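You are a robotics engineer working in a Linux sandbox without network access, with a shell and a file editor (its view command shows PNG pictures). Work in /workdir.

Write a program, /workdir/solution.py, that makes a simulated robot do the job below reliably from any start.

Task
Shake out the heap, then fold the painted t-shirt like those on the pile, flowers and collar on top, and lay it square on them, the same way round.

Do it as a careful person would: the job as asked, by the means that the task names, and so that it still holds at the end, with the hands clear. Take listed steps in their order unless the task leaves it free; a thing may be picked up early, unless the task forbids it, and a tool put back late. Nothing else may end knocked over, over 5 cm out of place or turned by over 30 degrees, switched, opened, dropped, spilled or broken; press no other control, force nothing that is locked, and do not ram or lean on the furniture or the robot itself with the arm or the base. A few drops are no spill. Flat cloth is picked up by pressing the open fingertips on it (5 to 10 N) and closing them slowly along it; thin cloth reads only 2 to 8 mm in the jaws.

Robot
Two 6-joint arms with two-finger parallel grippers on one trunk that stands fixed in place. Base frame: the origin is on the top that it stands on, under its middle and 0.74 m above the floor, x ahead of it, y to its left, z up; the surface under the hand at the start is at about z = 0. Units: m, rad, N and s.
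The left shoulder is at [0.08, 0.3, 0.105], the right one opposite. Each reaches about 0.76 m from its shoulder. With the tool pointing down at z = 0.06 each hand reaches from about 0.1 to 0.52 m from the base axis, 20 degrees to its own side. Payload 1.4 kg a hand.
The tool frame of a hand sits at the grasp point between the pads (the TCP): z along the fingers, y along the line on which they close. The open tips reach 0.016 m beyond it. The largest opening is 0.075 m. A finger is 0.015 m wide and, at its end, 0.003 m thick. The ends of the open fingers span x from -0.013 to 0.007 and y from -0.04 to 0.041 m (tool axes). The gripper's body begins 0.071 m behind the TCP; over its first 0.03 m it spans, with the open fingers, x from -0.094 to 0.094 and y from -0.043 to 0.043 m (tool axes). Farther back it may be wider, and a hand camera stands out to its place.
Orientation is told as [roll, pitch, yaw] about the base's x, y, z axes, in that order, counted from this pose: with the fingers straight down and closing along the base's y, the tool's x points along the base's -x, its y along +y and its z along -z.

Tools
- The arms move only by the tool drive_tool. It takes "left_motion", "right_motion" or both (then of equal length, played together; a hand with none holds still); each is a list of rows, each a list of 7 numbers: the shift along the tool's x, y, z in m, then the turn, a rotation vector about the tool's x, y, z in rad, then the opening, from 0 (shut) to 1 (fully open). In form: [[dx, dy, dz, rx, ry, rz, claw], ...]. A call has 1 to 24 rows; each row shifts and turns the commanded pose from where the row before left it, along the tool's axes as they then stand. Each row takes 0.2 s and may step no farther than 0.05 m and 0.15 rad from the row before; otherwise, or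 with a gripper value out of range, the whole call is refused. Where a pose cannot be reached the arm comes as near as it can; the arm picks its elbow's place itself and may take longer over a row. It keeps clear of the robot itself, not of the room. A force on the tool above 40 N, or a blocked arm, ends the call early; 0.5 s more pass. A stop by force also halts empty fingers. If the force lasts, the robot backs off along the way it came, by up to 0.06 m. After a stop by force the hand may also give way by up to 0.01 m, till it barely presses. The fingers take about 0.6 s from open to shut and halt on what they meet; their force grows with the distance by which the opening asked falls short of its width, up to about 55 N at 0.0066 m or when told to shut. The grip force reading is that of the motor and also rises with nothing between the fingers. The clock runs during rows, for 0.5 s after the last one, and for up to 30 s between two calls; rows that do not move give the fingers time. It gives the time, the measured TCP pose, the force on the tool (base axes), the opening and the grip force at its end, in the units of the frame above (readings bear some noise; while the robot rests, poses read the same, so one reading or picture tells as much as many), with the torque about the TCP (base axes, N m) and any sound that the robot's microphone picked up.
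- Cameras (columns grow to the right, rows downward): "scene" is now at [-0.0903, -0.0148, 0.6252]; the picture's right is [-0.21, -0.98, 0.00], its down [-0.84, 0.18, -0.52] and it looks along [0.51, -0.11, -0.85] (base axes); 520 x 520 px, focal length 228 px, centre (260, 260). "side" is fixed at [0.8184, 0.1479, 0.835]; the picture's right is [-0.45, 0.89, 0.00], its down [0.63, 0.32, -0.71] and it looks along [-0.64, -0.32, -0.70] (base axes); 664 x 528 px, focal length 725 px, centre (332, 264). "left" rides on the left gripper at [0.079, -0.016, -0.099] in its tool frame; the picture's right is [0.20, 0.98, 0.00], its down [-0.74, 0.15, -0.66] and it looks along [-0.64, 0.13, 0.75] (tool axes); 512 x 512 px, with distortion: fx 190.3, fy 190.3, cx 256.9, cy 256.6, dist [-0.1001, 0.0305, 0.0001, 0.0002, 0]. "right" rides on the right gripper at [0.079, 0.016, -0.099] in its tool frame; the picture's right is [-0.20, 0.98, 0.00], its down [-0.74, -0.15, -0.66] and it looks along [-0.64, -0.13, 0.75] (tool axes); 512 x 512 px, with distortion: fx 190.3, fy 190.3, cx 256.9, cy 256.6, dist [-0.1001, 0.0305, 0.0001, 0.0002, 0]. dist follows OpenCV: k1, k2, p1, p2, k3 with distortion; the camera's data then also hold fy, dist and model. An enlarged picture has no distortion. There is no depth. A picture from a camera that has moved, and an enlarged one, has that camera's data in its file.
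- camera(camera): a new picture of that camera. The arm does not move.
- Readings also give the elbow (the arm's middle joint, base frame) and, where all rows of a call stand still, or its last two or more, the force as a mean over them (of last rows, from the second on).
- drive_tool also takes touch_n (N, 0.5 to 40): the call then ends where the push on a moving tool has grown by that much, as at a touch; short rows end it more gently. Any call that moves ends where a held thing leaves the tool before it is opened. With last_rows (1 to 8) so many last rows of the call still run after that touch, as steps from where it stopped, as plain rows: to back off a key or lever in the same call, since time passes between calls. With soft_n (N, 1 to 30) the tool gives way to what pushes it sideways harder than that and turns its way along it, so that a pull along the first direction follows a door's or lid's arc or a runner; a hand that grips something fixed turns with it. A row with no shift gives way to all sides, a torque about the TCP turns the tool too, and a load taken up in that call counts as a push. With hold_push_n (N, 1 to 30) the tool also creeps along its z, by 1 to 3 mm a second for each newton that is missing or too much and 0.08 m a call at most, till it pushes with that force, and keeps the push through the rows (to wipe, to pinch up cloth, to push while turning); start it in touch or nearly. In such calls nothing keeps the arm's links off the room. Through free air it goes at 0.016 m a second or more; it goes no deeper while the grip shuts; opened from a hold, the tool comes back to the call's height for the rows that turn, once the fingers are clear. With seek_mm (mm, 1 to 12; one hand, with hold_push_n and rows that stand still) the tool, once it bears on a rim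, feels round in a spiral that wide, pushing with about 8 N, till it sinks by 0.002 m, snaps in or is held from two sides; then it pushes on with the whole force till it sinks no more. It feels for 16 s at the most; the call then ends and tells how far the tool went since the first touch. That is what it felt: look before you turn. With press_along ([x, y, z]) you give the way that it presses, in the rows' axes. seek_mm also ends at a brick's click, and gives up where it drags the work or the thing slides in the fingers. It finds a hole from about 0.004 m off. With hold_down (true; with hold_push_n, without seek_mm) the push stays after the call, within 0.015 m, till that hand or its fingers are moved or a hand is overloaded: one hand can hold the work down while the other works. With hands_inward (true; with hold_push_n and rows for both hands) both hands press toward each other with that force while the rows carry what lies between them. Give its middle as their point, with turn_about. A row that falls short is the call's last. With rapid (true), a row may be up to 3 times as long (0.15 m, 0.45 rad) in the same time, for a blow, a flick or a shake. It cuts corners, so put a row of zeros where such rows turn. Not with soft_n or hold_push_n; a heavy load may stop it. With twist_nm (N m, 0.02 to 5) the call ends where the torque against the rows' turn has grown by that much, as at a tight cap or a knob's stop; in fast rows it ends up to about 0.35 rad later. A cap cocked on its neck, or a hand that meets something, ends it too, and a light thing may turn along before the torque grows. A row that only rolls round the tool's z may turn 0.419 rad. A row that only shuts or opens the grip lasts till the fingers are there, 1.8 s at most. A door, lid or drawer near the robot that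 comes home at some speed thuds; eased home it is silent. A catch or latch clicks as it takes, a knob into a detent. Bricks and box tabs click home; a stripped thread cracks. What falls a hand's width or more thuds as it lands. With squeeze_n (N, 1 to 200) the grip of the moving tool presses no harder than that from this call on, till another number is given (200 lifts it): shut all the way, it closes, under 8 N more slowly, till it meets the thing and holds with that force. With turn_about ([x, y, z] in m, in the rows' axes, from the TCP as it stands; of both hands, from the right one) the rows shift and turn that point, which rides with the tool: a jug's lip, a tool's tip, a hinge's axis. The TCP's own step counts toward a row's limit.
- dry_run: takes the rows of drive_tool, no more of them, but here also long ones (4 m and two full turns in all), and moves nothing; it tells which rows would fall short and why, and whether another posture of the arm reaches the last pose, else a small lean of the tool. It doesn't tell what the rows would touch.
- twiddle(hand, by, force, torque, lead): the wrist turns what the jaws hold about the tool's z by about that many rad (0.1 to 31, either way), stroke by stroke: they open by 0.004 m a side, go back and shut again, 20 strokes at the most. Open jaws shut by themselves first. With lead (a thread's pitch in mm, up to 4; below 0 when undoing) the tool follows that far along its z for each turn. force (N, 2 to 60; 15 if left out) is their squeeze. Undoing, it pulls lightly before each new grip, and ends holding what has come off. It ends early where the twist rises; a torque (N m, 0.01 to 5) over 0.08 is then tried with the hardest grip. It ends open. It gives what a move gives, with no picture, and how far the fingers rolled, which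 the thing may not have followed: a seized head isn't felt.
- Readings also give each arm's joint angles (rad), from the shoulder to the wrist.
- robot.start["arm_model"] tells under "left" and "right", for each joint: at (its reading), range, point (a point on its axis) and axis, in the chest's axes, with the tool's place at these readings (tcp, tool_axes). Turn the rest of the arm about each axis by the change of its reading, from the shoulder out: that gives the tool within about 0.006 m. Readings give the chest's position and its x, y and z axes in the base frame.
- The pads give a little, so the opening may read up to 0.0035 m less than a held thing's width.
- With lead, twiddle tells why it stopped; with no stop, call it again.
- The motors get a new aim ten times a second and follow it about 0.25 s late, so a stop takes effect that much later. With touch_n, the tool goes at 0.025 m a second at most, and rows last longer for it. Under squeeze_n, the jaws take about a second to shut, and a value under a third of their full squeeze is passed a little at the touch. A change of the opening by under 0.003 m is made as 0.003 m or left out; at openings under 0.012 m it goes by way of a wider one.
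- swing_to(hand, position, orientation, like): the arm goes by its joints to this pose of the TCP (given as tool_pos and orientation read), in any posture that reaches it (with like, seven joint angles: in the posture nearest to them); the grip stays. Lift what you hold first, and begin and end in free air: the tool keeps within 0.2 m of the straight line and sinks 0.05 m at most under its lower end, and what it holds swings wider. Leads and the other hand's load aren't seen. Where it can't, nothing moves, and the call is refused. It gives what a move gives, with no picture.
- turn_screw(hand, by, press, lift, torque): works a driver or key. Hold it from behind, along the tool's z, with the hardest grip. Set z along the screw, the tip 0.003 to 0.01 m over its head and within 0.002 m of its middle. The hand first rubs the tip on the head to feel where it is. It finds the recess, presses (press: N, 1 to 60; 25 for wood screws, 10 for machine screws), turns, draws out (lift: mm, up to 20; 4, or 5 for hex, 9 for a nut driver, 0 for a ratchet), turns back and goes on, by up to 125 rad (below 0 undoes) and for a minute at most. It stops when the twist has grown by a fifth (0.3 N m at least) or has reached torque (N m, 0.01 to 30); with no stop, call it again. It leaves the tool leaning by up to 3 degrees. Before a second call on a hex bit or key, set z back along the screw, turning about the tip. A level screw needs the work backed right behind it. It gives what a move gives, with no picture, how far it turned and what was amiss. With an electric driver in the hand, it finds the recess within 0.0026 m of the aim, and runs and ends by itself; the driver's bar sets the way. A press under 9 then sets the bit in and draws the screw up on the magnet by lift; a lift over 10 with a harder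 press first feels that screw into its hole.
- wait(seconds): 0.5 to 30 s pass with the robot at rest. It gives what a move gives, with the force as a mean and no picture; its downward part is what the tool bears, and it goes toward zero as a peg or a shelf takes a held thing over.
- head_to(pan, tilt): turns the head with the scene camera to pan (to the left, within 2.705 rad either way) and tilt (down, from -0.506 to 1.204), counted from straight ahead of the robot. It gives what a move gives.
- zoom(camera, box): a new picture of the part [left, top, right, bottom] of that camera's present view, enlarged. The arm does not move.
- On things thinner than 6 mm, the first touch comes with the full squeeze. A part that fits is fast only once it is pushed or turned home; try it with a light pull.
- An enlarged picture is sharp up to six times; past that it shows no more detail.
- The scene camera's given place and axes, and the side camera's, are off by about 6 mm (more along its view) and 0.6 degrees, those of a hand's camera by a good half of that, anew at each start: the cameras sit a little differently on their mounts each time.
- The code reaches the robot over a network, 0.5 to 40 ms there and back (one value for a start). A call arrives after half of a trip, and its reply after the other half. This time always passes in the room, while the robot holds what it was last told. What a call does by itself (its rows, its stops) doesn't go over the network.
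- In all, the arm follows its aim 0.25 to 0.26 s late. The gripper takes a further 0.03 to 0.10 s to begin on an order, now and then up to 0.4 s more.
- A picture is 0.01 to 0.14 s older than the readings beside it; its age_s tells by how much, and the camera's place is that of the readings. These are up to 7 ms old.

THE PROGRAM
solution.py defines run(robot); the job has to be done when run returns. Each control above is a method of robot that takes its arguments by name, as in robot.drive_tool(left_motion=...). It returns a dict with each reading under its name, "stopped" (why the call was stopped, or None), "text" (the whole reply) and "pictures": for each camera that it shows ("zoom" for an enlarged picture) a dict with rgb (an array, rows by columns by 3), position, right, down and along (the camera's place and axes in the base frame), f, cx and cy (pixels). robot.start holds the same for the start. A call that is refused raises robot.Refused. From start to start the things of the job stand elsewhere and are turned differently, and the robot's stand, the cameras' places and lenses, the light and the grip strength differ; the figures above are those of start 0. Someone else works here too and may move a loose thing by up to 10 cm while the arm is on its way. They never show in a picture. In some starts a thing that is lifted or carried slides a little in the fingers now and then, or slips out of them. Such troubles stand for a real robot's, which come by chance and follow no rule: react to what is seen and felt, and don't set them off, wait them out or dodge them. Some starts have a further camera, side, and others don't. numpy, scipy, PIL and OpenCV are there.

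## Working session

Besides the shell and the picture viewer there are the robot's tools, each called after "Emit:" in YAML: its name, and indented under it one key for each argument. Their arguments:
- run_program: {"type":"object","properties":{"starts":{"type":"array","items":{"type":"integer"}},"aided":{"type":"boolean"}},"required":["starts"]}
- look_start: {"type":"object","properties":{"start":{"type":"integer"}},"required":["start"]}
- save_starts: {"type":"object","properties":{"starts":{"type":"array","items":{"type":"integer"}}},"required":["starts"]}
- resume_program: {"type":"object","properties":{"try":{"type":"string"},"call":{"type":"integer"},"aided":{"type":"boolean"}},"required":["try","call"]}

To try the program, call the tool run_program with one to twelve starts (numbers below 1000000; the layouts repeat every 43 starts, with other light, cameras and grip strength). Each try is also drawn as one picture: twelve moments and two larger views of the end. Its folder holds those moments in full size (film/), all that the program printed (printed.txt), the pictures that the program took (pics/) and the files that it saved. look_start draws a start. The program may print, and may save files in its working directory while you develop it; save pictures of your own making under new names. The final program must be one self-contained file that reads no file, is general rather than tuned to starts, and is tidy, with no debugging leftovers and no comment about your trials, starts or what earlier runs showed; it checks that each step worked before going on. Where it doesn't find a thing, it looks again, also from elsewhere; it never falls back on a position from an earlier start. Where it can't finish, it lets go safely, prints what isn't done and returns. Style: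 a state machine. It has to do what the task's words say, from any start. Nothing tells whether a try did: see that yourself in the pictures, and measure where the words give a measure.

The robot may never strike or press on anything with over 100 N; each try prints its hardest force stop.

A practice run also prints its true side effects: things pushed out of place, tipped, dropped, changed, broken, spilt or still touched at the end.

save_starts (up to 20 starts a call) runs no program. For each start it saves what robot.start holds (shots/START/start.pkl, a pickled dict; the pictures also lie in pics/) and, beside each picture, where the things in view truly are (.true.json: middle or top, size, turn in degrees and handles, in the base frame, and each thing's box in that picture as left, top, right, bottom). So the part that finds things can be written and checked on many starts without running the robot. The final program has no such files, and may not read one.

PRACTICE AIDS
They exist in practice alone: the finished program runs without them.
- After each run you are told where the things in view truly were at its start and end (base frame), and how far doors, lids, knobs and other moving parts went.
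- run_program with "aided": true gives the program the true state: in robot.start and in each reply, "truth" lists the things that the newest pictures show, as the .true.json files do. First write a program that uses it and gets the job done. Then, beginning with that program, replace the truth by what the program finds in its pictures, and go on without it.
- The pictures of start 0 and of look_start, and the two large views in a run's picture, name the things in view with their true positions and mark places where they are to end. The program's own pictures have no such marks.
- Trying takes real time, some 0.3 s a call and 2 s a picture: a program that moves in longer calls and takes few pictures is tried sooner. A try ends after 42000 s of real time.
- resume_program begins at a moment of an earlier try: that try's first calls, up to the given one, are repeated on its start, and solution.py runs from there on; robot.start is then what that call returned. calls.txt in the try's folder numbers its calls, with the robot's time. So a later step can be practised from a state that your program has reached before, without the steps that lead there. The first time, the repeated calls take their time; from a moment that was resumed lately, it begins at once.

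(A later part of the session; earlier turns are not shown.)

```bash
cd /workdir/dev && cat p4.py
```

```text
# ---------------------------------------------------------- handling cloth

Grip = namedtuple("Grip", "point axes start")


class Sight:
    """The shirt in one view: its cells, the tips of its outline, and whether it shows flowers."""

    def __init__(self, view, mask):
        self.view, self.grid, self.mask = view, view.grid, mask
        self.middle = self.grid.xy[mask].mean(0)
        self.flowers = self.grid.xy[mask & view.yellow]
        self.rim = self.grid.outline(mask)
        disc = np.mgrid[-1:1.01:0.2, -1:1.01:0.2].reshape(2, -1).T
        disc = disc[norm(disc) < 1.01] * 0.04
        covered = self.grid.sample(mask, self.rim[:, None] + disc)
        share = ndimage.uniform_filter1d(covered.mean(1), 5, mode="wrap")
        peaks = np.flatnonzero((share == ndimage.minimum_filter1d(share, 25, mode="wrap")) & (share < 0.43))
        self.corners = []
        for i in peaks[np.argsort(share[peaks])]:
            if all(norm(self.rim[i] - corner[0]) > 0.015 for corner in self.corners):
                self.corners.append((self.rim[i], unit(covered[i] @ disc), share[i]))


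class Box:
    """The rectangle round a folded shirt: its frame, whose y points to the collar, its half sizes, and how well the shirt fills it."""

    def __init__(self, rim, collar):
        degrees = cv2.minAreaRect(rim.astype(np.float32))[2]
        angle = max(np.radians(degrees + np.arange(4) * 90), key=lambda angle: across(heading(angle)) @ collar)
        own = spun(rim, -angle)
        low, high = np.percentile(own, [4, 96], axis=0)
        self.frame, self.collar = Site(spun((low + high) / 2, angle), angle), across(heading(angle))
        self.width, self.length = (high - low) / 2
        self.fill = cv2.contourArea(own.astype(np.float32)) / np.prod(high - low)

    def fits(self, shortest, longest):
        return 0.165 < 2 * self.width < 0.215 and shortest < 2 * self.length < longest and self.fill > 0.85


class Site:
    """A place and direction on the table at which a move, told in its own frame, is made."""

    def __init__(self, origin, angle):
        self.origin, self.angle = origin, np.asarray(angle)

    def __call__(self, points):
        points = np.asarray(points, float)
        if self.angle.ndim:
            points = points[..., None, :]
        return at(self.origin + spun(points[..., :2], self.angle), points[..., 2])

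    def ways(self, ways):
        return {hand: self(way) for hand, way in ways.items()}


class Bench:
    """The robot at its table: what it sees, and the moves that it makes with cloth."""

    def __init__(self, robot):
        self.eye = Eye(robot)
        self.room, self.grid = self.eye.room, self.eye.GRID
        self.arms = Arms(robot, self.eye)
        self.reach = Reach(self.room)
        self.pile = None
        self.holding = set()

    def look(self):
        view = self.eye.view()
        self.pile.follow(view)
        table = self.room.inside(self.grid.xy) > -0.15
        parts = blobs(morph(view.cloth & table & ~self.pile.mask(self.grid), cv2.MORPH_OPEN, 2), 1500)
        if not parts:
            raise Setback("the shirt is not to be seen")
        return Sight(view, parts[0])

    def grips(self, *choices, slack=1.1, sweep=0.0):
        """Poses to pinch in and their cost, the best first; a choice gives each hand a point and a way of closing."""
        found = []
        for spots in choices:
            options = {hand: (self.arms.aim(hand)[0][None, None], self.arms.aim(hand)[1][None], np.zeros(1), np.ones(1)) for hand in HANDS}
            for hand, (point, closing) in spots.items():
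                starts, axes, costs = self.arms.pinch_options(hand, point, closing, slack, sweep)
                costs += 100 * (self.room.inside(point) < 0.02) + 100 * (self.pile.distance(point) < 0.025)
                options[hand] = np.stack(np.broadcast_arrays(point, starts + 0.04 * UP)), axes, costs, axes[:, :2, 1] @ closing > 0, starts
            left, right = options["left"], options["right"]
            gaps = apart((left[0][:, :, None], left[1][:, None]), (right[0][:, None], right[1])).min(0)
            costs = left[2][:, None] + right[2] + 1200 * (0.026 - gaps).clip(0) + 12 * (0.05 - gaps).clip(0)
            flips = 2 * left[3][:, None] + right[3]
            for flip in np.unique(flips):
                best = np.unravel_index(np.where(flips == flip, costs, np.inf).argmin(), costs.shape)
                found.append(({hand: Grip(spots[hand][0], options[hand][1][i], options[hand][4][i]) for hand, i in zip(HANDS, best) if hand in spots}, costs[best]))
        return sorted(found, key=lambda each: each[1])

    @staticmethod
    def either_way(*spots):
        return [dict(zip(HANDS, order)) for order in (spots, spots[::-1])]

    def best_course(self, choices, course):
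        """Of the ways to pinch, the one that best allows the course to follow; gives it, and the legs of that course."""
        plans = []
        for grips, cost in choices:
            if cost < min(choices[0][1] + 5, 14):
                legs, more = self.arms.attitudes(*course(grips))
                lifted = leg(**{hand: (grip.point + 0.025 * UP, grip.axes, None) for hand, grip in grips.items()})
                fault = self.arms.plan([lifted, *legs], 1)[2]
                plans += [(cost + 0.25 * more + 300 * fault, grips, legs)] * int(fault < 0.014)
                print('  course', round(cost, 1), round(more, 1), round(fault, 3), [attitude(h, *grips[h][:2]).round(1).tolist() for h in HANDS])
        if not plans:
            raise Setback("the hands have no room for the next move")
        return min(plans, key=lambda plan: plan[0])[1:]

    def rough_costs(self, spots, slack):
        """Roughly what it costs to pinch with both hands, for many pairs of points and ways of closing."""
        (_, left, costs), (_, right, more) = (self.arms.pinch_options(hand, *spots[hand], slack, 0.0, True) for hand in HANDS)
        gaps = apart((spots["left"][0][:, None, None], left[:, :, None]), (spots["right"][0][:, None, None], right[:, None]))
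        return (costs[:, :, None] + more[:, None] + 600 * (0.03 - gaps).clip(0)).min((1, 2))

    def pinch(self, grips, opening=0.04, force=7.0):
        """Press the open fingertips on the cloth, close them slowly along it and lift a little.

        A grip that starts beyond its point keeps the inner finger put, while the other sweeps in all layers of the edge.
        """
        arms = self.arms
        starts, ends = {hand: grip.start for hand, grip in grips.items()}, {hand: grip.point for hand, grip in grips.items()}

        def above(points, height):
            return {hand: (point + lag[hand] + height * UP, grips[hand].axes, None) for hand, point in points.items()}

        def pressed(points, share, jaw=None):
            return {hand: (*arms.pressing(hand, point + lag[hand], grips[hand].axes, share * force), jaw) for hand, point in points.items()}

        arms.travel(**{hand: (point + 0.055 * UP, grips[hand].axes, opening) for hand, point in starts.items()})
        lag = {hand: at(point - arms.pose(hand)[0], 0) for hand, point in starts.items()}
        self.holding |= set(grips)
        arms.press(leg(0.02, **above(starts, 0.006)), leg(rows=3, **pressed(starts, 0.9)))
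        try:
            arms.press(leg(rows=7, **pressed(ends, 1.15, 0.0)), leg(rows=2, **pressed(ends, 1.0)))
        except Setback:
            arms.press(leg(rows=3, **pressed(ends, 1.0, 0.0)))
        arms.press(leg(0.02, **above(ends, 0.025)))
        self.check_hold()

    def check_hold(self):
        if any(self.arms.width(hand) < 0.001 for hand in self.holding):
            raise Setback("a hand holds no cloth")

    def release(self, *hands, rise=0.06, stroke=np.zeros(2)):
        """Let go, smooth the pinched edges with a stroke, and draw the fingers back and up."""
        arms = self.arms

        def each(share, back, jaw=None):
            aims = {hand: arms.aim(hand) for hand in hands}
            return {hand: (point + at(share * stroke, 0.003) + back * unit(0.6 * UP - axes[:, 2]), None, jaw) for hand, (point, axes) in aims.items()}

        arms.move_best([leg(rows=3, **each(0.4 * reach, 0, 0.03)), leg(0.02, **each(reach, 0)), leg(0.03, **each(reach, share * rise))]
                       for reach, share in ((1, 1), (1, 0.5), (0.4, 1), (0, 1), (0, 0.5), (0, 0)))
        self.holding -= set(hands)

    def unfit(self, xy):
        """How bad a place on the table is for cloth to lie."""
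        xy = xy[..., :2]
        feet = np.minimum(np.minimum(norm(xy - BASE["left"]), norm(xy - BASE["right"])), norm(xy)) - 0.06
        walls = self.room.from_walls(xy)
        room = np.array([self.pile.distance(xy) - 0.01, feet, self.room.inside(xy), walls - 0.03, xy[..., 0] - 0.04])
        return (30 * (-room).clip(0) + 2 * (0.04 - room).clip(0, 0.04)).sum(0)

    def sites(self, ways, cloth, angles, later, trouble):
        """Sites at which the hands can follow their ways, the cloth finds room and later points are in reach."""
        x, y, angle = (a.ravel() for a in np.meshgrid(np.arange(0.12, 0.56, 0.015), np.arange(-0.33, 0.34, 0.015), angles))
        origin, costs = np.c_[x, y], 0.5 * np.hypot(x - 0.3, y)

        def reaching(site, points):
            return sum(np.min([self.reach.cost(hand, site(each)) for hand in HANDS if key != OTHER[hand]], 0).max(0)
                       for key, each in points.items())

        def crowded(site):
            points = {hand: site(ways[hand]) if hand in ways else self.arms.aim(hand)[0] for hand in HANDS}
            return 50 * crowding(*[(point, self.holding_axes(hand, point)) for hand, point in points.items()]).max(0)

        for term, keep in ((lambda site: reaching(site, {hand: way[[0, -1]] for hand, way in ways.items()}), 12000),
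                           (lambda site: reaching(site, ways) + reaching(site, later) + self.unfit(site(cloth)).sum(0), 1200),
                           (trouble, 400), (crowded, 400)):
            costs = costs + term(Site(origin, angle))
            best = np.argsort(costs)[:keep]
            origin, angle, costs = origin[best], angle[best], costs[best]
        penalties = np.zeros(len(costs))
        for _ in range(10):
            best = (costs + penalties).argmin()
            yield Site(origin[best], angle[best]), costs[best]
            penalties += 0.5 * (norm(origin - origin[best]) + 0.2 * np.abs(angle - angle[best]) < 0.035)

    def site(self, ways, cloth, angles, later, trouble=lambda site: 0):
        """The best of the sites whose ways the arms can really take, and its cost."""
        tried = []
        for site, cost in self.sites(ways, np.array(cloth), np.radians(angles), later, trouble):
            extra = 200 * self.arms.plan(self.along(site.ways(ways)), 1)[2]
            tried.append((site, cost + extra))
            if extra < 0.3:
                break
        return min(tried, key=lambda each: each[1])

    @staticmethod
    def holding_axes(hand, point):
        """Axes for hanging cloth, the fingers pointing the more outward the higher and farther they are."""
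        tilt = np.minimum(2.4 * point[..., 2] + 3 * (norm(point[..., :2] - BASE[hand]) - 0.48).clip(0), 1.3)
        return tool_axes(hand, point, tilt[..., None] * [1, 0, 0])

    def along(self, ways, step=0.06):
        """Legs that take held cloth through each hand's points."""
        return [leg(step, **{hand: (point, self.holding_axes(hand, point), None) for hand, point in zip(ways, points)})
                for points in zip(*ways.values())]

    def hoist(self, ways):
        """Lift held cloth to the first points of the ways, straight or else by going up them backward."""
        heres = {hand: self.arms.aim(hand)[0] for hand in ways}
        last = len(next(iter(ways.values()))) - 1
        routes = []
        for join in dict.fromkeys((last // 2, 1, 0, last)):
            for rise in (0.12, 0.04):
                first = {hand: (at(here + 0.15 * (ways[hand][join] - here), here[2] + rise), None, None) for hand, here in heres.items()}
                routes.append([leg(0.07, **first), *self.along({hand: way[join::-1] for hand, way in ways.items()}, 0.07)])
        self.arms.move_best(routes)
        self.check_hold()

    def shake(self, ways, times=2):
        """Jerk the hanging cloth to and fro at the first points of the ways."""
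        rest = leg(**{hand: (None, None, None) for hand in ways})
        jerks = [{hand: [way[0] + size * unit((way[1] - way[0]) * [1, 1, drop]), way[0]] for hand, way in ways.items()}
                 for size, drop in ((0.1, 0.2), (0.07, 0.5), (0.05, 1.0))]
        self.arms.move_best([*self.along(jerk, 0.14), rest] * times for jerk in jerks)
        self.check_hold()

    def draw(self, ways, step=0.06):
        """Lay hanging cloth down by drawing it along the table."""
        self.arms.move(*self.along({hand: way[1:] for hand, way in ways.items()}, step))
        self.check_hold()

    def stretch(self):
        """Draw the hands apart, low over the table, till the cloth between them is taut; gives its length."""
        def ways(span):
            return {hand: np.array([[0.0, SIDE[hand] * span / 2, z] for z in (0.15, 0.12)]) for hand in HANDS}

        def measured():
            return norm(self.arms.pose("left")[0] - self.arms.pose("right")[0])

        site, _ = self.site(ways(0.5), [(x, y, 0) for x in (-0.08, 0.08) for y in (-0.2, 0, 0.2)], np.arange(-60, 61, 10), {})
        span = float(np.clip(measured() + 0.04, 0.3, 0.5))
        self.hoist(site.ways(ways(span)))
        while span - measured() < 0.018 and span < 0.5:
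            span = min(span + 0.06, 0.5)
            self.draw({hand: way[::-1] for hand, way in site.ways(ways(span)).items()})
        return span - 2 * max(span - measured() - 0.012, 0)

    def fold(self, choices, target, arch, twist=0.0):
        """Pinch the cloth, carry the pinched points over in an arch to their targets, and let go."""
        angles = np.radians([0, 40, 70, 100, 130, 155, 180])[:, None]
        shares = (1 - np.cos(angles)) / 2
        start = sum(grip.point for grip in choices[0][0].values()) / 2
        onward = unit(sum(target(grip.point) - grip.point for grip in choices[0][0].values())[:2])
        leaning = Rotation.from_rotvec(0.8 * shares * at(across(onward), 0)).as_matrix()

        def course(grips):
            shifts = {hand: target(grip.point) - grip.point for hand, grip in grips.items()}
            return ({hand: grips[hand].point + shares * shift + (0.02 + arch * np.sin(angles) * norm(shift) / 2) * UP for hand, shift in shifts.items()},
                    {hand: leaning @ turn(2, twist * shares[:, 0] ** 0.5 * np.sign((grip.point - start)[:2] @ across(onward))) @ grip.axes
                     for hand, grip in grips.items()})

        grips, legs = self.best_course(choices, course)
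        self.pinch(grips)
        self.arms.move(*legs[:-1])
        self.arms.move_true(legs[-1:])
        self.check_hold()
        self.release(*HANDS, stroke=0.022 * onward)

    def put_down(self):
        """Lower whatever the hands hold toward the middle of the table and let it go."""
        arms = self.arms
        heres = {hand: arms.aim(hand)[0] for hand in self.holding}
        try:
            if any(here[2] > 0.12 and arms.width(hand) > 0.001 for hand, here in heres.items()):
                spots = {hand: np.array([0.28, 0.12 * SIDE[hand] * (len(heres) - 1), 0.1]) for hand in heres}
                arms.move_best([self.along({hand: [at(here + share * (spots[hand] - here), 0.1), spots[hand]]
                                            for hand, here in heres.items()}) for share in (0.9, 0.5, 0.0)])
        finally:
            if heres:
                self.release(*heres, rise=0.04)
```

```bash
cd /workdir/dev && cat p5.py; echo ------; cat e3.py; echo -----; cat r.py; echo ----; cat e5.py hook.py fr.py fake.py
```

```text
# ----------------------------------------------------------------- the job

class Job(Bench):
    """The state machine: each state is a method that gives the next one."""
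    WIDTH = 0.19
    SLEEVE = 0.19
    INSET, COLLAR_BITE = 0.021, 0.04

    def __init__(self, robot):
        super().__init__(robot)
        self.folds, self.collar = 0, None
        self.rehangs = 0
        self.failed = []
        self.tried = []

    def survey(self):
        """Take the arms out of the way, find the errors of arms and camera, and find the pile."""
        cloth = np.zeros(self.grid.shape, bool)
        for _ in range(3):
            cloth |= self.eye.view().cloth & (self.room.inside(self.grid.xy) > 0)
            for hand in HANDS:
                self.arms.find_rest(hand, self.eye, at(self.grid.xy[morph(cloth, cv2.MORPH_DILATE, 12)][::150], 0.02))
            self.arms.park()
        calibrate(self.arms, self.eye)
        self.pile = self.room.pile = Pile(self.eye, self.eye.view())
        for hand in HANDS:
            self.arms.find_rest(hand, self.eye, at(self.grid.xy[self.pile.distance(self.grid.xy) < 0.02][::100], 0.05))
        return self.judge

    def recover(self):
        self.put_down()
        return self.judge if self.pile else self.survey

    def judge(self):
        """Look how the shirt lies and choose what to do with it; the last fold begun may or may not have been made."""
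        self.arms.park()
        self.sight = sight = self.look()
        self.lie = lie = Lie(self.grid, sight.mask, sight.corners)
        if self.folds >= 2:
            self.box = Box(self.eye.at_height(sight.rim, 0.01), self.collar)
            self.collar = self.box.collar
        choices = ((self.stack, self.folds == 3 and self.box.fits(0.195, 0.25)),
                   (self.fold_half, self.folds >= 2 and self.box.fits(0.39, 0.46)),
                   (self.fold_side, self.folds in (1, 2) and lie.misfit < 0.0045 and lie.side_fold() is not None),
                   (self.spread, self.folds < 2 and lie.misfit < 0.0075),
                   (self.rehang, self.folds < 2 and self.grid.area(sight.mask) > 0.045 and self.rehangs < 4))
        return next((state for state, fits in choices if fits and self.failed.count(state) < 3), self.shake_out)

    def laid(self, folds=0):
        self.release(*HANDS)
        self.folds, self.failed = folds, []
        return self.judge

    # Shaking out: the lowest point of hanging cloth is one of its corners.

    def pinch_corner(self, corners, hand, inset=0.02):
        """Pinch the first of the corners that the hand can take."""
        for point, inward, _ in corners:
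            grips, cost = self.grips({hand: (at(point + inset * inward, 0), across(inward))})[0]
            if cost < 4:
                self.tried.append(point)
                return self.pinch(grips)
        raise Setback("no corner of the shirt is in reach")

    def plan_trail(self, hand):
        """A way for one hand to lay the hanging shirt's tail where the other can pinch it; its site and cost."""
        way = np.linspace([0.08, 0.0, 0.53], [-0.37, 0.0, 0.2], 4)
        tail = np.array([[0.0, 0.0, 0.0], [-0.1, 0.07, 0.0], [-0.1, -0.07, 0.0], [-0.2, 0.06, 0.0], [-0.2, -0.06, 0.0], [-0.28, 0.0, 0.0]])
        site, cost = self.site({hand: way}, tail, np.arange(-50, 51, 10) - 90 * SIDE[hand], {OTHER[hand]: tail[:3]})
        return {hand: site(way)}, site, cost

    def shake_out(self):
        """Hang the shirt from one hand, shake it, lay its tail on the table and pinch that with the other."""
        sight = self.sight
        self.folds = self.rehangs = 0

        def rank(corner):
            return 2 * corner[2] - norm(corner[0] - sight.middle) + sum(norm(corner[0] - old) < 0.03 for old in self.tried[-4:])

        plans = {hand: self.plan_trail(hand) for hand in HANDS}
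        corners = [(self.eye.at_height(point, 0.015), inward, share) for point, inward, share in sorted(sight.corners, key=rank)]
        hand = min(HANDS, key=lambda hand: plans[hand][2] + self.room.hemmed_in[hand])
        ways, site, _ = plans[hand]
        self.pinch_corner(corners + [(sight.middle, heading(0.0), 1.0)], hand, 0.025)
        self.hoist(ways)
        self.shake(ways, 3)
        self.draw(ways, 0.07)
        corners = [corner for corner in self.look().corners if norm(corner[0] - site.origin) < 0.3]
        self.pinch_corner(sorted(corners, key=lambda corner: 0.1 * corner[2] - corner[0] @ heading(site.angle))[:2], OTHER[hand])
        return self.lay_across

    def rehang(self):
        """Take the corner that hung lowest, which is a true one, and a sharp one next to it."""
        self.folds, self.rehangs = 0, self.rehangs + 1
        corners = self.sight.corners[:7]
        pairs = [(one, other) for one in corners for other in corners if one is not other]
        if not pairs:
            return self.shake_out
        ends = max(pairs, key=lambda pair: norm(pair[0][0] - pair[1][0]))
        aside = across(unit(ends[1][0] - ends[0][0]))

        def rank(pair):
            (apex, _, sharp), (point, _, also_sharp) = pair
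            return sharp + also_sharp + 2 * abs(norm(apex - point) - 0.34) - 2 * abs((apex - ends[0][0]) @ aside)

        for pair in sorted(pairs, key=rank)[:8]:
            grips, cost = self.grips(*self.either_way(*[(at(point + 0.018 * inward, 0), across(inward)) for point, inward, _ in pair]))[0]
            if cost < 5 and norm(pair[0][0] - pair[1][0]) > 0.18:
                self.pinch(grips)
                return self.lay_across
        return self.shake_out

    def lay_across(self):
        """Hang the shirt taut between both hands, shake it and lay it down."""
        span = self.stretch()
        height = np.interp(span, [0.35, 0.47], [0.47, 0.35])
        ways = {hand: np.linspace([height - 0.02, SIDE[hand] * span / 2, height], [0.0, SIDE[hand] * span / 2, 0.05], 4) for hand in HANDS}
        edge = ((0.02, 0.08), (0.02, span / 2), (0.14, 0.19), (height - 0.08, 0.16), (height - 0.08, 0.05))
        cloth = np.array([(x, side * y, 0) for side in (1, -1) for x, y in edge])
        later = {hand: np.array([[0.0, SIDE[hand] * span / 2, 0], [height - 0.12, SIDE[hand] * 0.12, 0]]) for hand in HANDS}
        ways = self.site(ways, cloth, np.arange(-80, 81, 8), later)[0].ways(ways)
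        self.hoist(ways)
        self.shake(ways)
        self.draw(ways)
        return self.laid()

    # Spreading and folding

    def spot(self, name, side):
        """Where and how to pinch a point of the pattern, or None if it does not lie free."""
        lie, sight = self.lie, self.sight
        own = np.array(lie.SPOTS[name]) * [side, 1]
        if not lie.lies_free(own):
            return None
        point, inner = lie.placed(lie.fit, np.array([own, own + 0.01 * np.array(lie.INWARD[name]) * [side, 1]]))
        if name == "shoulder":
            inward = unit(inner - point)
            return at(sight.rim[norm(sight.rim - point).argmin()] + 0.016 * inward, 0), across(inward)
        tip, inward, _ = min(sight.corners, key=lambda corner: norm(corner[0] - point))
        return (at(tip + 0.02 * inward, 0), across(inward)) if norm(tip - point) < 0.05 else None

    def spread(self):
        """Hang the shirt by one side and lay it down; if it comes to lie on its face, fold that side over too."""
        lie, options = self.lie, []
        for side in (1, -1):
            spots = self.spot("hem", side), self.spot("shoulder", side)
            if any(spot is None for spot in spots):
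                continue
            inward = np.diff(lie.placed(lie.fit, np.array([[0.16 * side, -0.27], [0.15 * side, -0.27]])), axis=0)[0]
            for hem_hand in HANDS:
                grips, cost = self.grips({hem_hand: spots[0], OTHER[hem_hand]: spots[1]})[0]
                flips = across(inward) @ (grips["left"].point - grips["right"].point)[:2] < 0
                if cost < 6:
                    options.append((0.3 * cost - 1.5 * flips + (hem_hand == "left"), hem_hand, grips, flips))
        if not options:
            return self.rehang
        _, hem_hand, grips, flips = min(options, key=lambda option: option[0])
        ways, overs = self.plan_spread(hem_hand)
        self.folds = 0
        self.pinch(grips)
        self.hoist(ways)
        self.shake(ways)
        chest = np.mgrid[-0.08:0.08:0.008, -0.08:0.08:0.008].reshape(2, -1).T
        hem, top = ways[hem_hand][0], ways[OTHER[hem_hand]][0]
        on_its_face = self.eye.sees_flowers(top + (chest[:, :1] + 0.11) * unit(hem - top) + (chest[:, 1:] - 0.15) * UP)
        self.draw(ways)
        if flips and on_its_face:
            self.draw(overs, 0.035)
        return self.laid(int(flips and on_its_face))

    def plan_spread(self, hem_hand):
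        """The hands' ways down and then back over the fold, at a site that also suits the later folds."""
        top = -SIDE[hem_hand]
        path = np.array([(0.29, 0.45), (0.15, 0.315), (0.01, 0.175), (-0.125, 0.035), (-0.085, 0.05), (-0.045, 0.02)])
        ways = {hem_hand: at(np.c_[path[:, 0], np.full(6, -0.2 * top)], path[:, 1]),
                OTHER[hem_hand]: at(np.c_[path[:, 0] + 0.005, np.full(6, 0.172 * top)], path[:, 1])}
        cloth = np.array([(-0.12, 0.2), (-0.12, 0), (-0.12, -0.215), (0.03, -0.215), (0.16, -0.215), (0.16, -0.14), (0.16, -0.07),
                          (0.16, 0.0), (0.22, 0.03), (0.27, 0.115), (0.15, 0.18), (0.03, 0.215)]) * [1, top]
        ends = [[0.0, 0.21 * top, 0.0], [0.0, -0.225 * top, 0.0]]
        later = {hem_hand: np.array([[0.146, -0.2 * top, 0], *ends]), OTHER[hem_hand]: np.array([[0.23, 0.11 * top, 0], *ends])}

        def trouble(site):
            def corner(x, y):
                return site([x * top * 0.075, y * top, 0]), spun(np.array([x, np.sign(y)]) * top, site.angle)

            shoulders = {hand: corner(-side, 0.17) for hand, side in self.pile_sides().items()}
            turning = self.turning({hand: point for hand, (point, _) in shoulders.items()})
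            return (0.5 * np.minimum(*[self.rough_costs(spots, 1.1) for spots in self.either_way(corner(1, -0.2), corner(-1, -0.2))])
                    + 0.5 * self.rough_costs(shoulders, 0.7) + (np.abs(turning) - 1.2).clip(0) ** 2)

        ways = self.site(ways, at(cloth, 0), np.arange(-60, 91, 5), later, trouble)[0].ways(ways)
        return {hand: way[:4] for hand, way in ways.items()}, {hand: way[3:] for hand, way in ways.items()}

    def within(self, point, height):
        """The nearest place at which both fingertips stand on the shirt, whose edge lies at a height."""
        places = self.grid.xy[self.grid.depth(self.grid.fill(self.eye.at_height(self.sight.rim, height))) >= self.INSET]
        return at(places[norm(places - point[:2]).argmin()], 0)

    def fold_side(self):
        """Fold the second side over, by its hem and its sleeve."""
        lie = self.lie
        side, outward = -lie.side_fold(), -heading(lie.fit[3])
        shirt, self.collar = Site(lie.fit[:2], lie.fit[2]), side * across(outward)
        line = 0.75 * self.WIDTH + (outward @ lie.unfolded(np.array([0.0, -0.1])) - lie.fit[4]) / 2
        hem, sleeve = (self.within(shirt([x * side, y, 0]), 0.003) for x, y in ((0.18, -0.44), (self.SLEEVE + 0.01, -0.045)))

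        def target(point):
            return point + at(2 * (line - point[:2] @ outward) * outward + 0.02 * ((2 * point - hem - sleeve)[:2] @ self.collar) * self.collar, 0)

        self.folds = 2
        self.fold(self.grips(*self.either_way((hem, outward), (sleeve, outward)), slack=0.9), target, 0.8)
        return self.judge

    def corner_spots(self, beside, y, height):
        """Where and how to pinch the folded shirt's sides near an end, on its frame's -x and x side."""
        frame = self.box.frame
        return [(self.within(frame([side * (self.box.width + beside), y, 0]), height), spun(np.array([side, np.sign(y)]), frame.angle))
                for side in (-1, 1)]

    def fold_half(self):
        """Fold the hem up to a little short of the collar."""
        box = self.box

        def target(point):
            return point + at((box.length - self.COLLAR_BITE - (point[:2] - box.frame.origin) @ box.collar) * box.collar, 0.012)

        self.folds = 3
        self.fold(self.grips(*self.either_way(*self.corner_spots(0.0, -box.length, 0.007))), target, 0.7)
        return self.judge

    def pile_sides(self):
        """The side of the pile that each hand takes, so that neither has to reach farther than it must."""
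        corners = {side: Site(self.pile.middle, self.pile.angle)([0.075 * side, -0.1, 0])[:2] for side in (1, -1)}
        return min(({"left": side, "right": -side} for side in (1, -1)),
                   key=lambda sides: max(norm(corners[side] - BASE[hand]) for hand, side in sides.items()))

    def turning(self, points):
        """How far the line between the hands at these points has to turn, without crossing the arms, to lie as on the pile."""
        return wrap(self.pile.angle - self.pile_sides()["left"] * np.pi / 2) - wrap(bearing(points["left"] - points["right"]) - np.pi / 2)

    def carry_course(self, grips):
        """The hands' ways and wished axes to lift the folded shirt, turn it in the air and draw it onto the pile."""
        span, middle = (grips["left"].point - grips["right"].point)[:2], (grips["left"].point + grips["right"].point) / 2
        half, top = self.pile.size[1] / 2, self.pile.HEIGHT
        hanging = 2 * half - self.COLLAR_BITE
        rising = [middle + at(-back * self.collar, z) for back, z in ((0, 0.025), (0.03, 0.1), (0.09, 0.17), (0.12, top + hanging + 0.03))]
        laying = Site(self.pile.middle, self.pile.angle)([(0, y - half, top + z) for y, z in (
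            (-0.03, hanging + 0.04), (-0.035, hanging - 0.01), (0.2 * hanging, 0.75 * hanging), (0.65 * hanging, 0.45 * hanging), (hanging + 0.005, 0.022))])
        angle = self.turning({hand: grip.point for hand, grip in grips.items()})
        shares = np.linspace(0, 1, 5 + int(abs(angle) / 0.7))[1:-1]
        middles = np.vstack([rising, rising[-1] + shares[:, None] * (laying[0] - rising[-1]), laying])
        turns = turn(2, angle * np.r_[np.zeros(len(rising)), shares, np.ones(len(laying))])
        ways = {}
        for hand in HANDS:
            points = middles + turns @ at(SIDE[hand] * (span / 2 + 0.003 * unit(span)), 0)
            outward = points[:, :2] - BASE[hand]
            over = (norm(outward) - SHOULDER[0] - np.sqrt(0.757 ** 2 - (points[:, 2] - SHOULDER[1]) ** 2)).clip(0)
            ways[hand] = points - at(outward * (over / norm(outward))[:, None], 0)
        pitches = turn(0, np.r_[np.zeros(len(middles) - len(laying)), np.linspace(0, -0.8, len(laying))])
        turns = turn(2, self.pile.angle) @ pitches @ turn(2, -self.pile.angle) @ turns
        return ways, {hand: turns @ grip.axes for hand, grip in grips.items()}

    def stack(self):
        """Hang the folded shirt by its shoulders and hem, and lay it on the pile from the fold to the collar."""
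        spots = self.corner_spots(0.0, self.box.length - self.COLLAR_BITE, 0.01)
        choices = self.grips({hand: spots[side < 0] for hand, side in self.pile_sides().items()}, slack=0.7, sweep=0.03)
        grips, legs = self.best_course(choices, self.carry_course)
        self.pinch(grips, 0.06)
        self.arms.move(*legs[:-4])
        self.check_hold()
        self.hanging()
        self.arms.move_true(legs[-4:-1])
        self.arms.move_true(legs[-1:])
        self.release(*HANDS, stroke=0.035 * across(heading(self.pile.angle)))
        return self.inspect

    def hanging(self):
        pass

    def inspect(self):
        self.arms.park()
        return None
------
def _mark(im,g,lie):
    P=lambda c:np.round(g.cell(c)[...,::-1]).astype(np.int32)
    for p in P(lie.placed(lie.fit,lie.RIM)): cv2.circle(im,tuple(p.tolist()),1,(255,255,0),-1)
def _plain(o,skip): return {k:v for k,v in vars(o).items() if k not in skip}
class Dev(Job):
    def __init__(s,robot):
        s.robot=robot;super().__init__(robot);s.state='start'
    @classmethod
    def resumed(cls,robot,run,pkl):
        c=pickle.load(open(f'/workdir/runs/{run}/cal.pkl','rb'));d=pickle.load(open(f'/workdir/runs/{run}/{pkl}.pkl','rb'));pickle.dump(c,open('cal.pkl','wb'))
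        def init(e,robot):
            e.robot=robot;e.error,e.table_blue,e.whole=c['err'],c['tb'],c['whole'];r=c['room'];e.room=Room(r['normals'],r['offsets'],r['walled'])
        Eye.__init__=init
        if 'arms' in d: robot.start=dict(d['arms']['reply'])
        s=cls(robot);robot.n=d['n'];s.arms.error=c['aerr'];s.pile=Pile.__new__(Pile);vars(s.pile).update(d['pile']);s.pile.eye=s.eye;s.room.pile=s.pile
        if 'arms' in d: vars(s.arms).update(d['arms']);vars(s).update(d['job'])
        else:
            for h in HANDS: s.arms.rests[h]=s.arms.pose(h);s.arms.jaw[h]=0.04
        return s
    def look(s):
        g=super().look();t=s.robot.shirt()
        im=g.view.rgb.copy();P=lambda c:tuple(s.grid.cell(c)[::-1].astype(int).tolist())
        for c,d,_ in g.corners: cv2.circle(im,P(c),7,(255,0,255),1)
        cv2.drawContours(im,cv2.findContours(s.pile.mask(s.grid).astype('u1'),0,1)[0],-1,(0,255,0),1)
        txt=''
        if s.state=='judge' and s.grid.area(g.mask)>0.05:
            lie=Lie(s.grid,g.mask,g.corners);_mark(im,s.grid,lie);txt=f'{lie.misfit*1000:.1f}'
        if t:
            for i,c in enumerate(t['own_corners']+[t['neck']]): cv2.circle(im,P(c),3,[(255,0,0),(255,0,0),(0,255,0),(0,255,0),(255,255,255)][i],-1)
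            print('TRUTH',t['own_corners'],t['neck'],t['lies_open'],t['top_z'])
        print('LOOK',s.state,txt,'area',round(s.grid.area(g.mask),3),'pile',s.pile.middle,round(np.degrees(s.pile.angle)))
        im=im[70:440,110:530].copy();cv2.putText(im,f's{START} {txt}',(290,16),0,0.55,(200,0,0),2)
        s.save(im,g.view.picture)
        return g
    def save(s,im,pic):
        keep(s.state,im,dict(pic=pic,truth=s.robot.truth,pile=_plain(s.pile,['eye']),n=s.robot.n,
            arms=dict(_plain(s.arms,['robot','room','reach']),reply={k:v for k,v in s.arms.reply.items() if k!='pictures'}),job={k:v for k,v in vars(s).items() if k in('collar','open_side','folds','rehangs','holding')}))
    def survey(s):
        out=super().survey();eye,arms=s.eye,s.arms
        pickle.dump(dict(err=eye.error,aerr=arms.error,tb=eye.table_blue,room=_plain(eye.room,['pile']),whole=eye.whole,pile=_plain(s.pile,['eye'])),open('cal.pkl','wb'))
        return out
    def site(s,*a):
        t=time.process_time();o=super().site(*a);print('SITE',list(a[0]),o[0].origin,np.degrees(o[0].angle).round(),round(o[1],2),'cpu',round(time.process_time()-t,2));return o
    def snap(s,name='hang'):
        keep(name,s.robot.camera(camera='scene')['pictures']['scene']['rgb'][:400,60:460])
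    def shake(s,ways,*a):
        super().shake(ways,*a)
        if len(ways)==2 and SNAP: s.snap()
    def stretch(s):
        o=super().stretch();print('SPAN',round(o,3));return o
    def judge(s):
        o=super().judge()
        if s.folds>=2: b=s.box;print('BOX',b.frame.origin,np.degrees(b.frame.angle).round(),np.round([2*b.width,2*b.length,b.fill],3))
        return o
    def hanging(s):
        p=np.mean([s.arms.pose(h)[0] for h in s.holding],0)
        keep('carry',s.eye.close_up([p+[x,y,z] for x in(-.15,.15) for y in(-.15,.15) for z in(0.03,-0.3)])['rgb'])
    def inspect(s):
        s.arms.park();pic=s.eye.view(s.pile.middle,0.22).picture;t=s.robot.shirt()
        if t:
            o=lambda c:np.r_[(np.array(c[:2])-s.pile.middle)@s.pile.axes,c[2]].round(3)
            print('FINAL',t,'\n  own',[o(c) for c in t['own_corners']+[t['neck']]])
        s.save(pic['rgb'],pic)
        return super().inspect()
    def pinch(s,grips,*a,**k):
        print('PINCH',{h:(p[:2],attitude(h,p,R).round(2)) for h,(p,R,_) in grips.items()});super().pinch(grips,*a,**k)
        if s.state in CAMS: s.cams()
    def cams(s):
        keep('cams',np.hstack([s.robot.camera(camera=h)['pictures'][h]['rgb'][100:400,160:360] for h in HANDS]))
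    def release(s,*h,**k):
        if s.state in CAMS: s.cams()
        super().release(*h,**k)
_plan,_best,_play=Arms.plan,Arms.choose,Arms.play
_faults=[]
def _logged(s,legs,*a):
    out=_plan(s,legs,*a);_faults.append((round(float(out[2]),3),{h:w[-1][0].round(2) for h,w in out[0].items()}))
    return out
def _moved(s,routes,**k):
    _faults.clear()
    try: return _best(s,routes,**k)
    finally:
        if _faults[-1][0]>0.004: print('  faults',[f for f,_ in _faults],_faults[0][1])
def _played(s,ways,*a):
    _play(s,ways,*a);print('  [lag',*[(1000*(s.aim(h)[0]-s.pose(h)[0])).round() for h in ways],'tip',*[s.pose(h)[0] for h in ways],0)
Arms.plan,Arms.choose,Arms.play=_logged,_moved,_played
SNAP=True;CAMS=()
def drive(job,state,steps,until=()):
    import traceback
    for _ in range(steps):
        if state is None or state.__name__ in until: break
        job.state=state.__name__;print('STATE',job.state,'call',job.robot.n,'t',job.robot.clock,'wall',round(time.time()-job.robot.t0))
        try: state=state()
        except Setback as e:
            print('SETBACK',e);job.failed.append(state);state=job.recover if job.failed.count(job.recover)<3 else None
        except Exception:
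            print(traceback.format_exc());break
        if time.time()-job.robot.t0>WALL and job.state=='judge': break
WALL=6000
RUN=int((re.findall(r'(\d+)_start',os.getcwd()) or [0])[-1])
-----
CAMS=()
class T(Dev):
    INSET=0.015
    def fold_half(self):
        box=self.box
        def target(point):
            x = (point[:2] - box.frame.origin) @ heading(box.frame.angle)
            return box.frame([np.sign(x) * (box.width - 0.008), 0.05 - box.length, 0.035])
        self.folds=3
        self.fold(self.grips(*self.either_way(*self.corner_spots(0.0, box.length, 0.01))), target, 0.55, 1.3)
        return self.judge
    def release(s,*h,**k):
        print('ATT',[attitude(x,*s.arms.aim(x)).round(1) for x in h])
        s.hanging();s.cams()
        s.arms.move(leg(rows=4,**{x:(None,None,0.06) for x in h}));s.holding=set()
        s.arms.move(leg(0.03,**{x:(s.arms.aim(x)[0]+0.04*UP,None,None) for x in h}))
    def hanging(s):
        keep('carry',s.eye.close_up([at(s.box.frame.origin-0.1*s.collar,0.03)+[x,y,0] for x in(-.13,.13) for y in(-.13,.13)])['rgb'])
def run(robot):
    job=T.resumed(Spy(robot),'035_start21','k002_judge')
    drive(job,job.judge,3)
----
def run(robot):
    job=Dev(Spy(robot))
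    drive(job,job.survey,30)


# ================================================================ development hooks
import builtins, os, re, time, pickle
np.set_printoptions(precision=3, suppress=True, linewidth=220)
_log = open('log.txt', 'w', buffering=1)
def print(*a, **k): builtins.print(*a, file=_log, **k)
START = int(re.findall(r'start(\d+)', os.getcwd())[-1])
class Spy:
    def __init__(s, robot):
        s._r = robot; s.start = robot.start; s.Refused = robot.Refused; s.n = 0; s.clock = 0; s.truth = robot.start.get('truth'); s.t0 = time.time()
    def __getattr__(s, name):
        def call(**k):
            t = time.time(); out = getattr(s._r, name)(**k); s.n += 1
            if out.get('truth'): s.truth = out['truth']
            if 'clock' in out:
                extra = [l for l in out['text'].split('\n') if not l.startswith(('left_', 'right_', 'chest', 'clock', 'head', 'stops so')) and 'joints allow' not in l]
                hs = [h for h in HANDS if h + '_motion' in k]
                print(f'  [{s.n} {name} wall {time.time()-t:.0f} dt {out["clock"]-s.clock:.1f} t {out["clock"]}]', *[f'{h[0].upper()} {out[h+"_tool_pos"]} F{out[h+"_wrist_force"]} w {out[h+"_grip_width"]}' for h in hs], *(['!!', extra] if extra else []))
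                s.clock = out['clock']
            return out
        return call
    def shirt(s):
        return next((t for t in s.truth or [] if t['name'].startswith('painted t')), None)
_count = [0]
def keep(name, im, obj=None):
    _count[0] += 1
    f = f'k{_count[0]:03d}_{name}'
    print('KEEP', f, obj['n'] if obj else '')
    cv2.imwrite(f + '.jpg', im[..., ::-1], [cv2.IMWRITE_JPEG_QUALITY, 92])
    if obj: pickle.dump(obj, open(f + '.pkl', 'wb'))
"""Run the built resume program on the kinematic stand-in, with the picture of the pkl named."""
import sys,os,pickle
from fake import Fake
st=int(sys.argv[1].split('start')[1].split('/')[0]);d=f'/tmp/{sys.argv[2] if len(sys.argv)>2 else "000"}_start{st}';os.makedirs(d,exist_ok=True);os.chdir(d)
for f in os.listdir(d): os.remove(f)
sys.path.insert(0,'/workdir');import solution
k=pickle.load(open(f'/workdir/runs/{sys.argv[1]}.pkl','rb'))
r=Fake(st);r.o=dict(k['arms']['reply']);r.o['truth']=k['truth'];r.start=dict(r.o)
c=pickle.load(open(f'/workdir/runs/{sys.argv[1].split("/")[0]}/cal.pkl','rb'))
r.zoom=lambda **_:dict(pictures={'zoom':k['pic']},text='');r.pic=c['whole']
solution.run(r);solution._log.flush();print(open('log.txt').read())
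"""A kinematic stand-in robot for catching plain programming errors before a real try."""
import pickle,sys,os,numpy as np,cv2
from scipy.spatial.transform import Rotation as Rot
class Fake:
    class Refused(Exception): pass
    def __init__(s,start,pic=None):
        s.start=pickle.load(open(f'/workdir/shots/{start}/start.pkl','rb'));s.start['truth']=__import__('json').load(open(f'/workdir/shots/{start}/pics/000_scene.true.json'))['things'];s.o=dict(s.start);s.pic=pic or s.start['pictures']['scene'];s.t=0;g=sorted(__import__('glob').glob(f'/workdir/runs/*_start{start}/k002_heap.pkl'));s.pic=pickle.load(open(g[0],'rb'))['pic'] if g else s.pic;s.cmd={}
    def head_to(s,**k): return dict(s.o)
    def wait(s,**k): return dict(s.o)
    def camera(s,**k): return dict(pictures={k['camera']:s.pic},text='')
    def zoom(s,camera,box):
        k=520/(box[2]-box[0]);p=dict(s.pic)
        p['rgb']=cv2.warpAffine(p['rgb'],np.array([[k,0,-box[0]*k],[0,k,-box[1]*k]]),(520,520));p['f']*=k;p['cx']=(p['cx']-box[0])*k;p['cy']=(p['cy']-box[1])*k
        return dict(pictures={'zoom':p},text='')
    def drive_tool(s,**k):
        D=np.diag([-1.,1,-1]);m=3 if k.get('rapid') else 1
        for h in('left','right'):
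            if h+'_motion' not in k: continue
            p=np.array(s.cmd.get(h,s.o[h+'_tool_pos']));R=Rot.from_euler('xyz',s.o[h+'_orientation']).as_matrix()@D
            assert 1<=len(k[h+'_motion'])<=24
            for r in k[h+'_motion']:
                assert np.linalg.norm(r[:3])<=0.05*m and np.linalg.norm(r[3:6])<=0.15*m,r
                p=p+R@r[:3];R=R@Rot.from_rotvec(r[3:6]).as_matrix()
            
            s.cmd[h]=p.copy();p[2]=max(p[2],0.016);s.o[h+'_tool_pos']=p.round(4).tolist();s.o[h+'_orientation']=Rot.from_matrix(R@D).as_euler('xyz').tolist();s.o[h+'_grip_width']=round(max(0.003,r[6]*0.075),4)
            n=len(k[h+'_motion'])
        s.t+=0.5+0.2*n;s.o['clock']=round(s.t,1)
        return dict(s.o)
if __name__=='__main__':
    st=int(sys.argv[1]);d=f'/tmp/fake_start{st}';os.makedirs(d,exist_ok=True);os.chdir(d)
    for f in os.listdir(d): os.remove(f)
    sys.path.insert(0,'/workdir');import solution
    solution.run(Fake(st))
```

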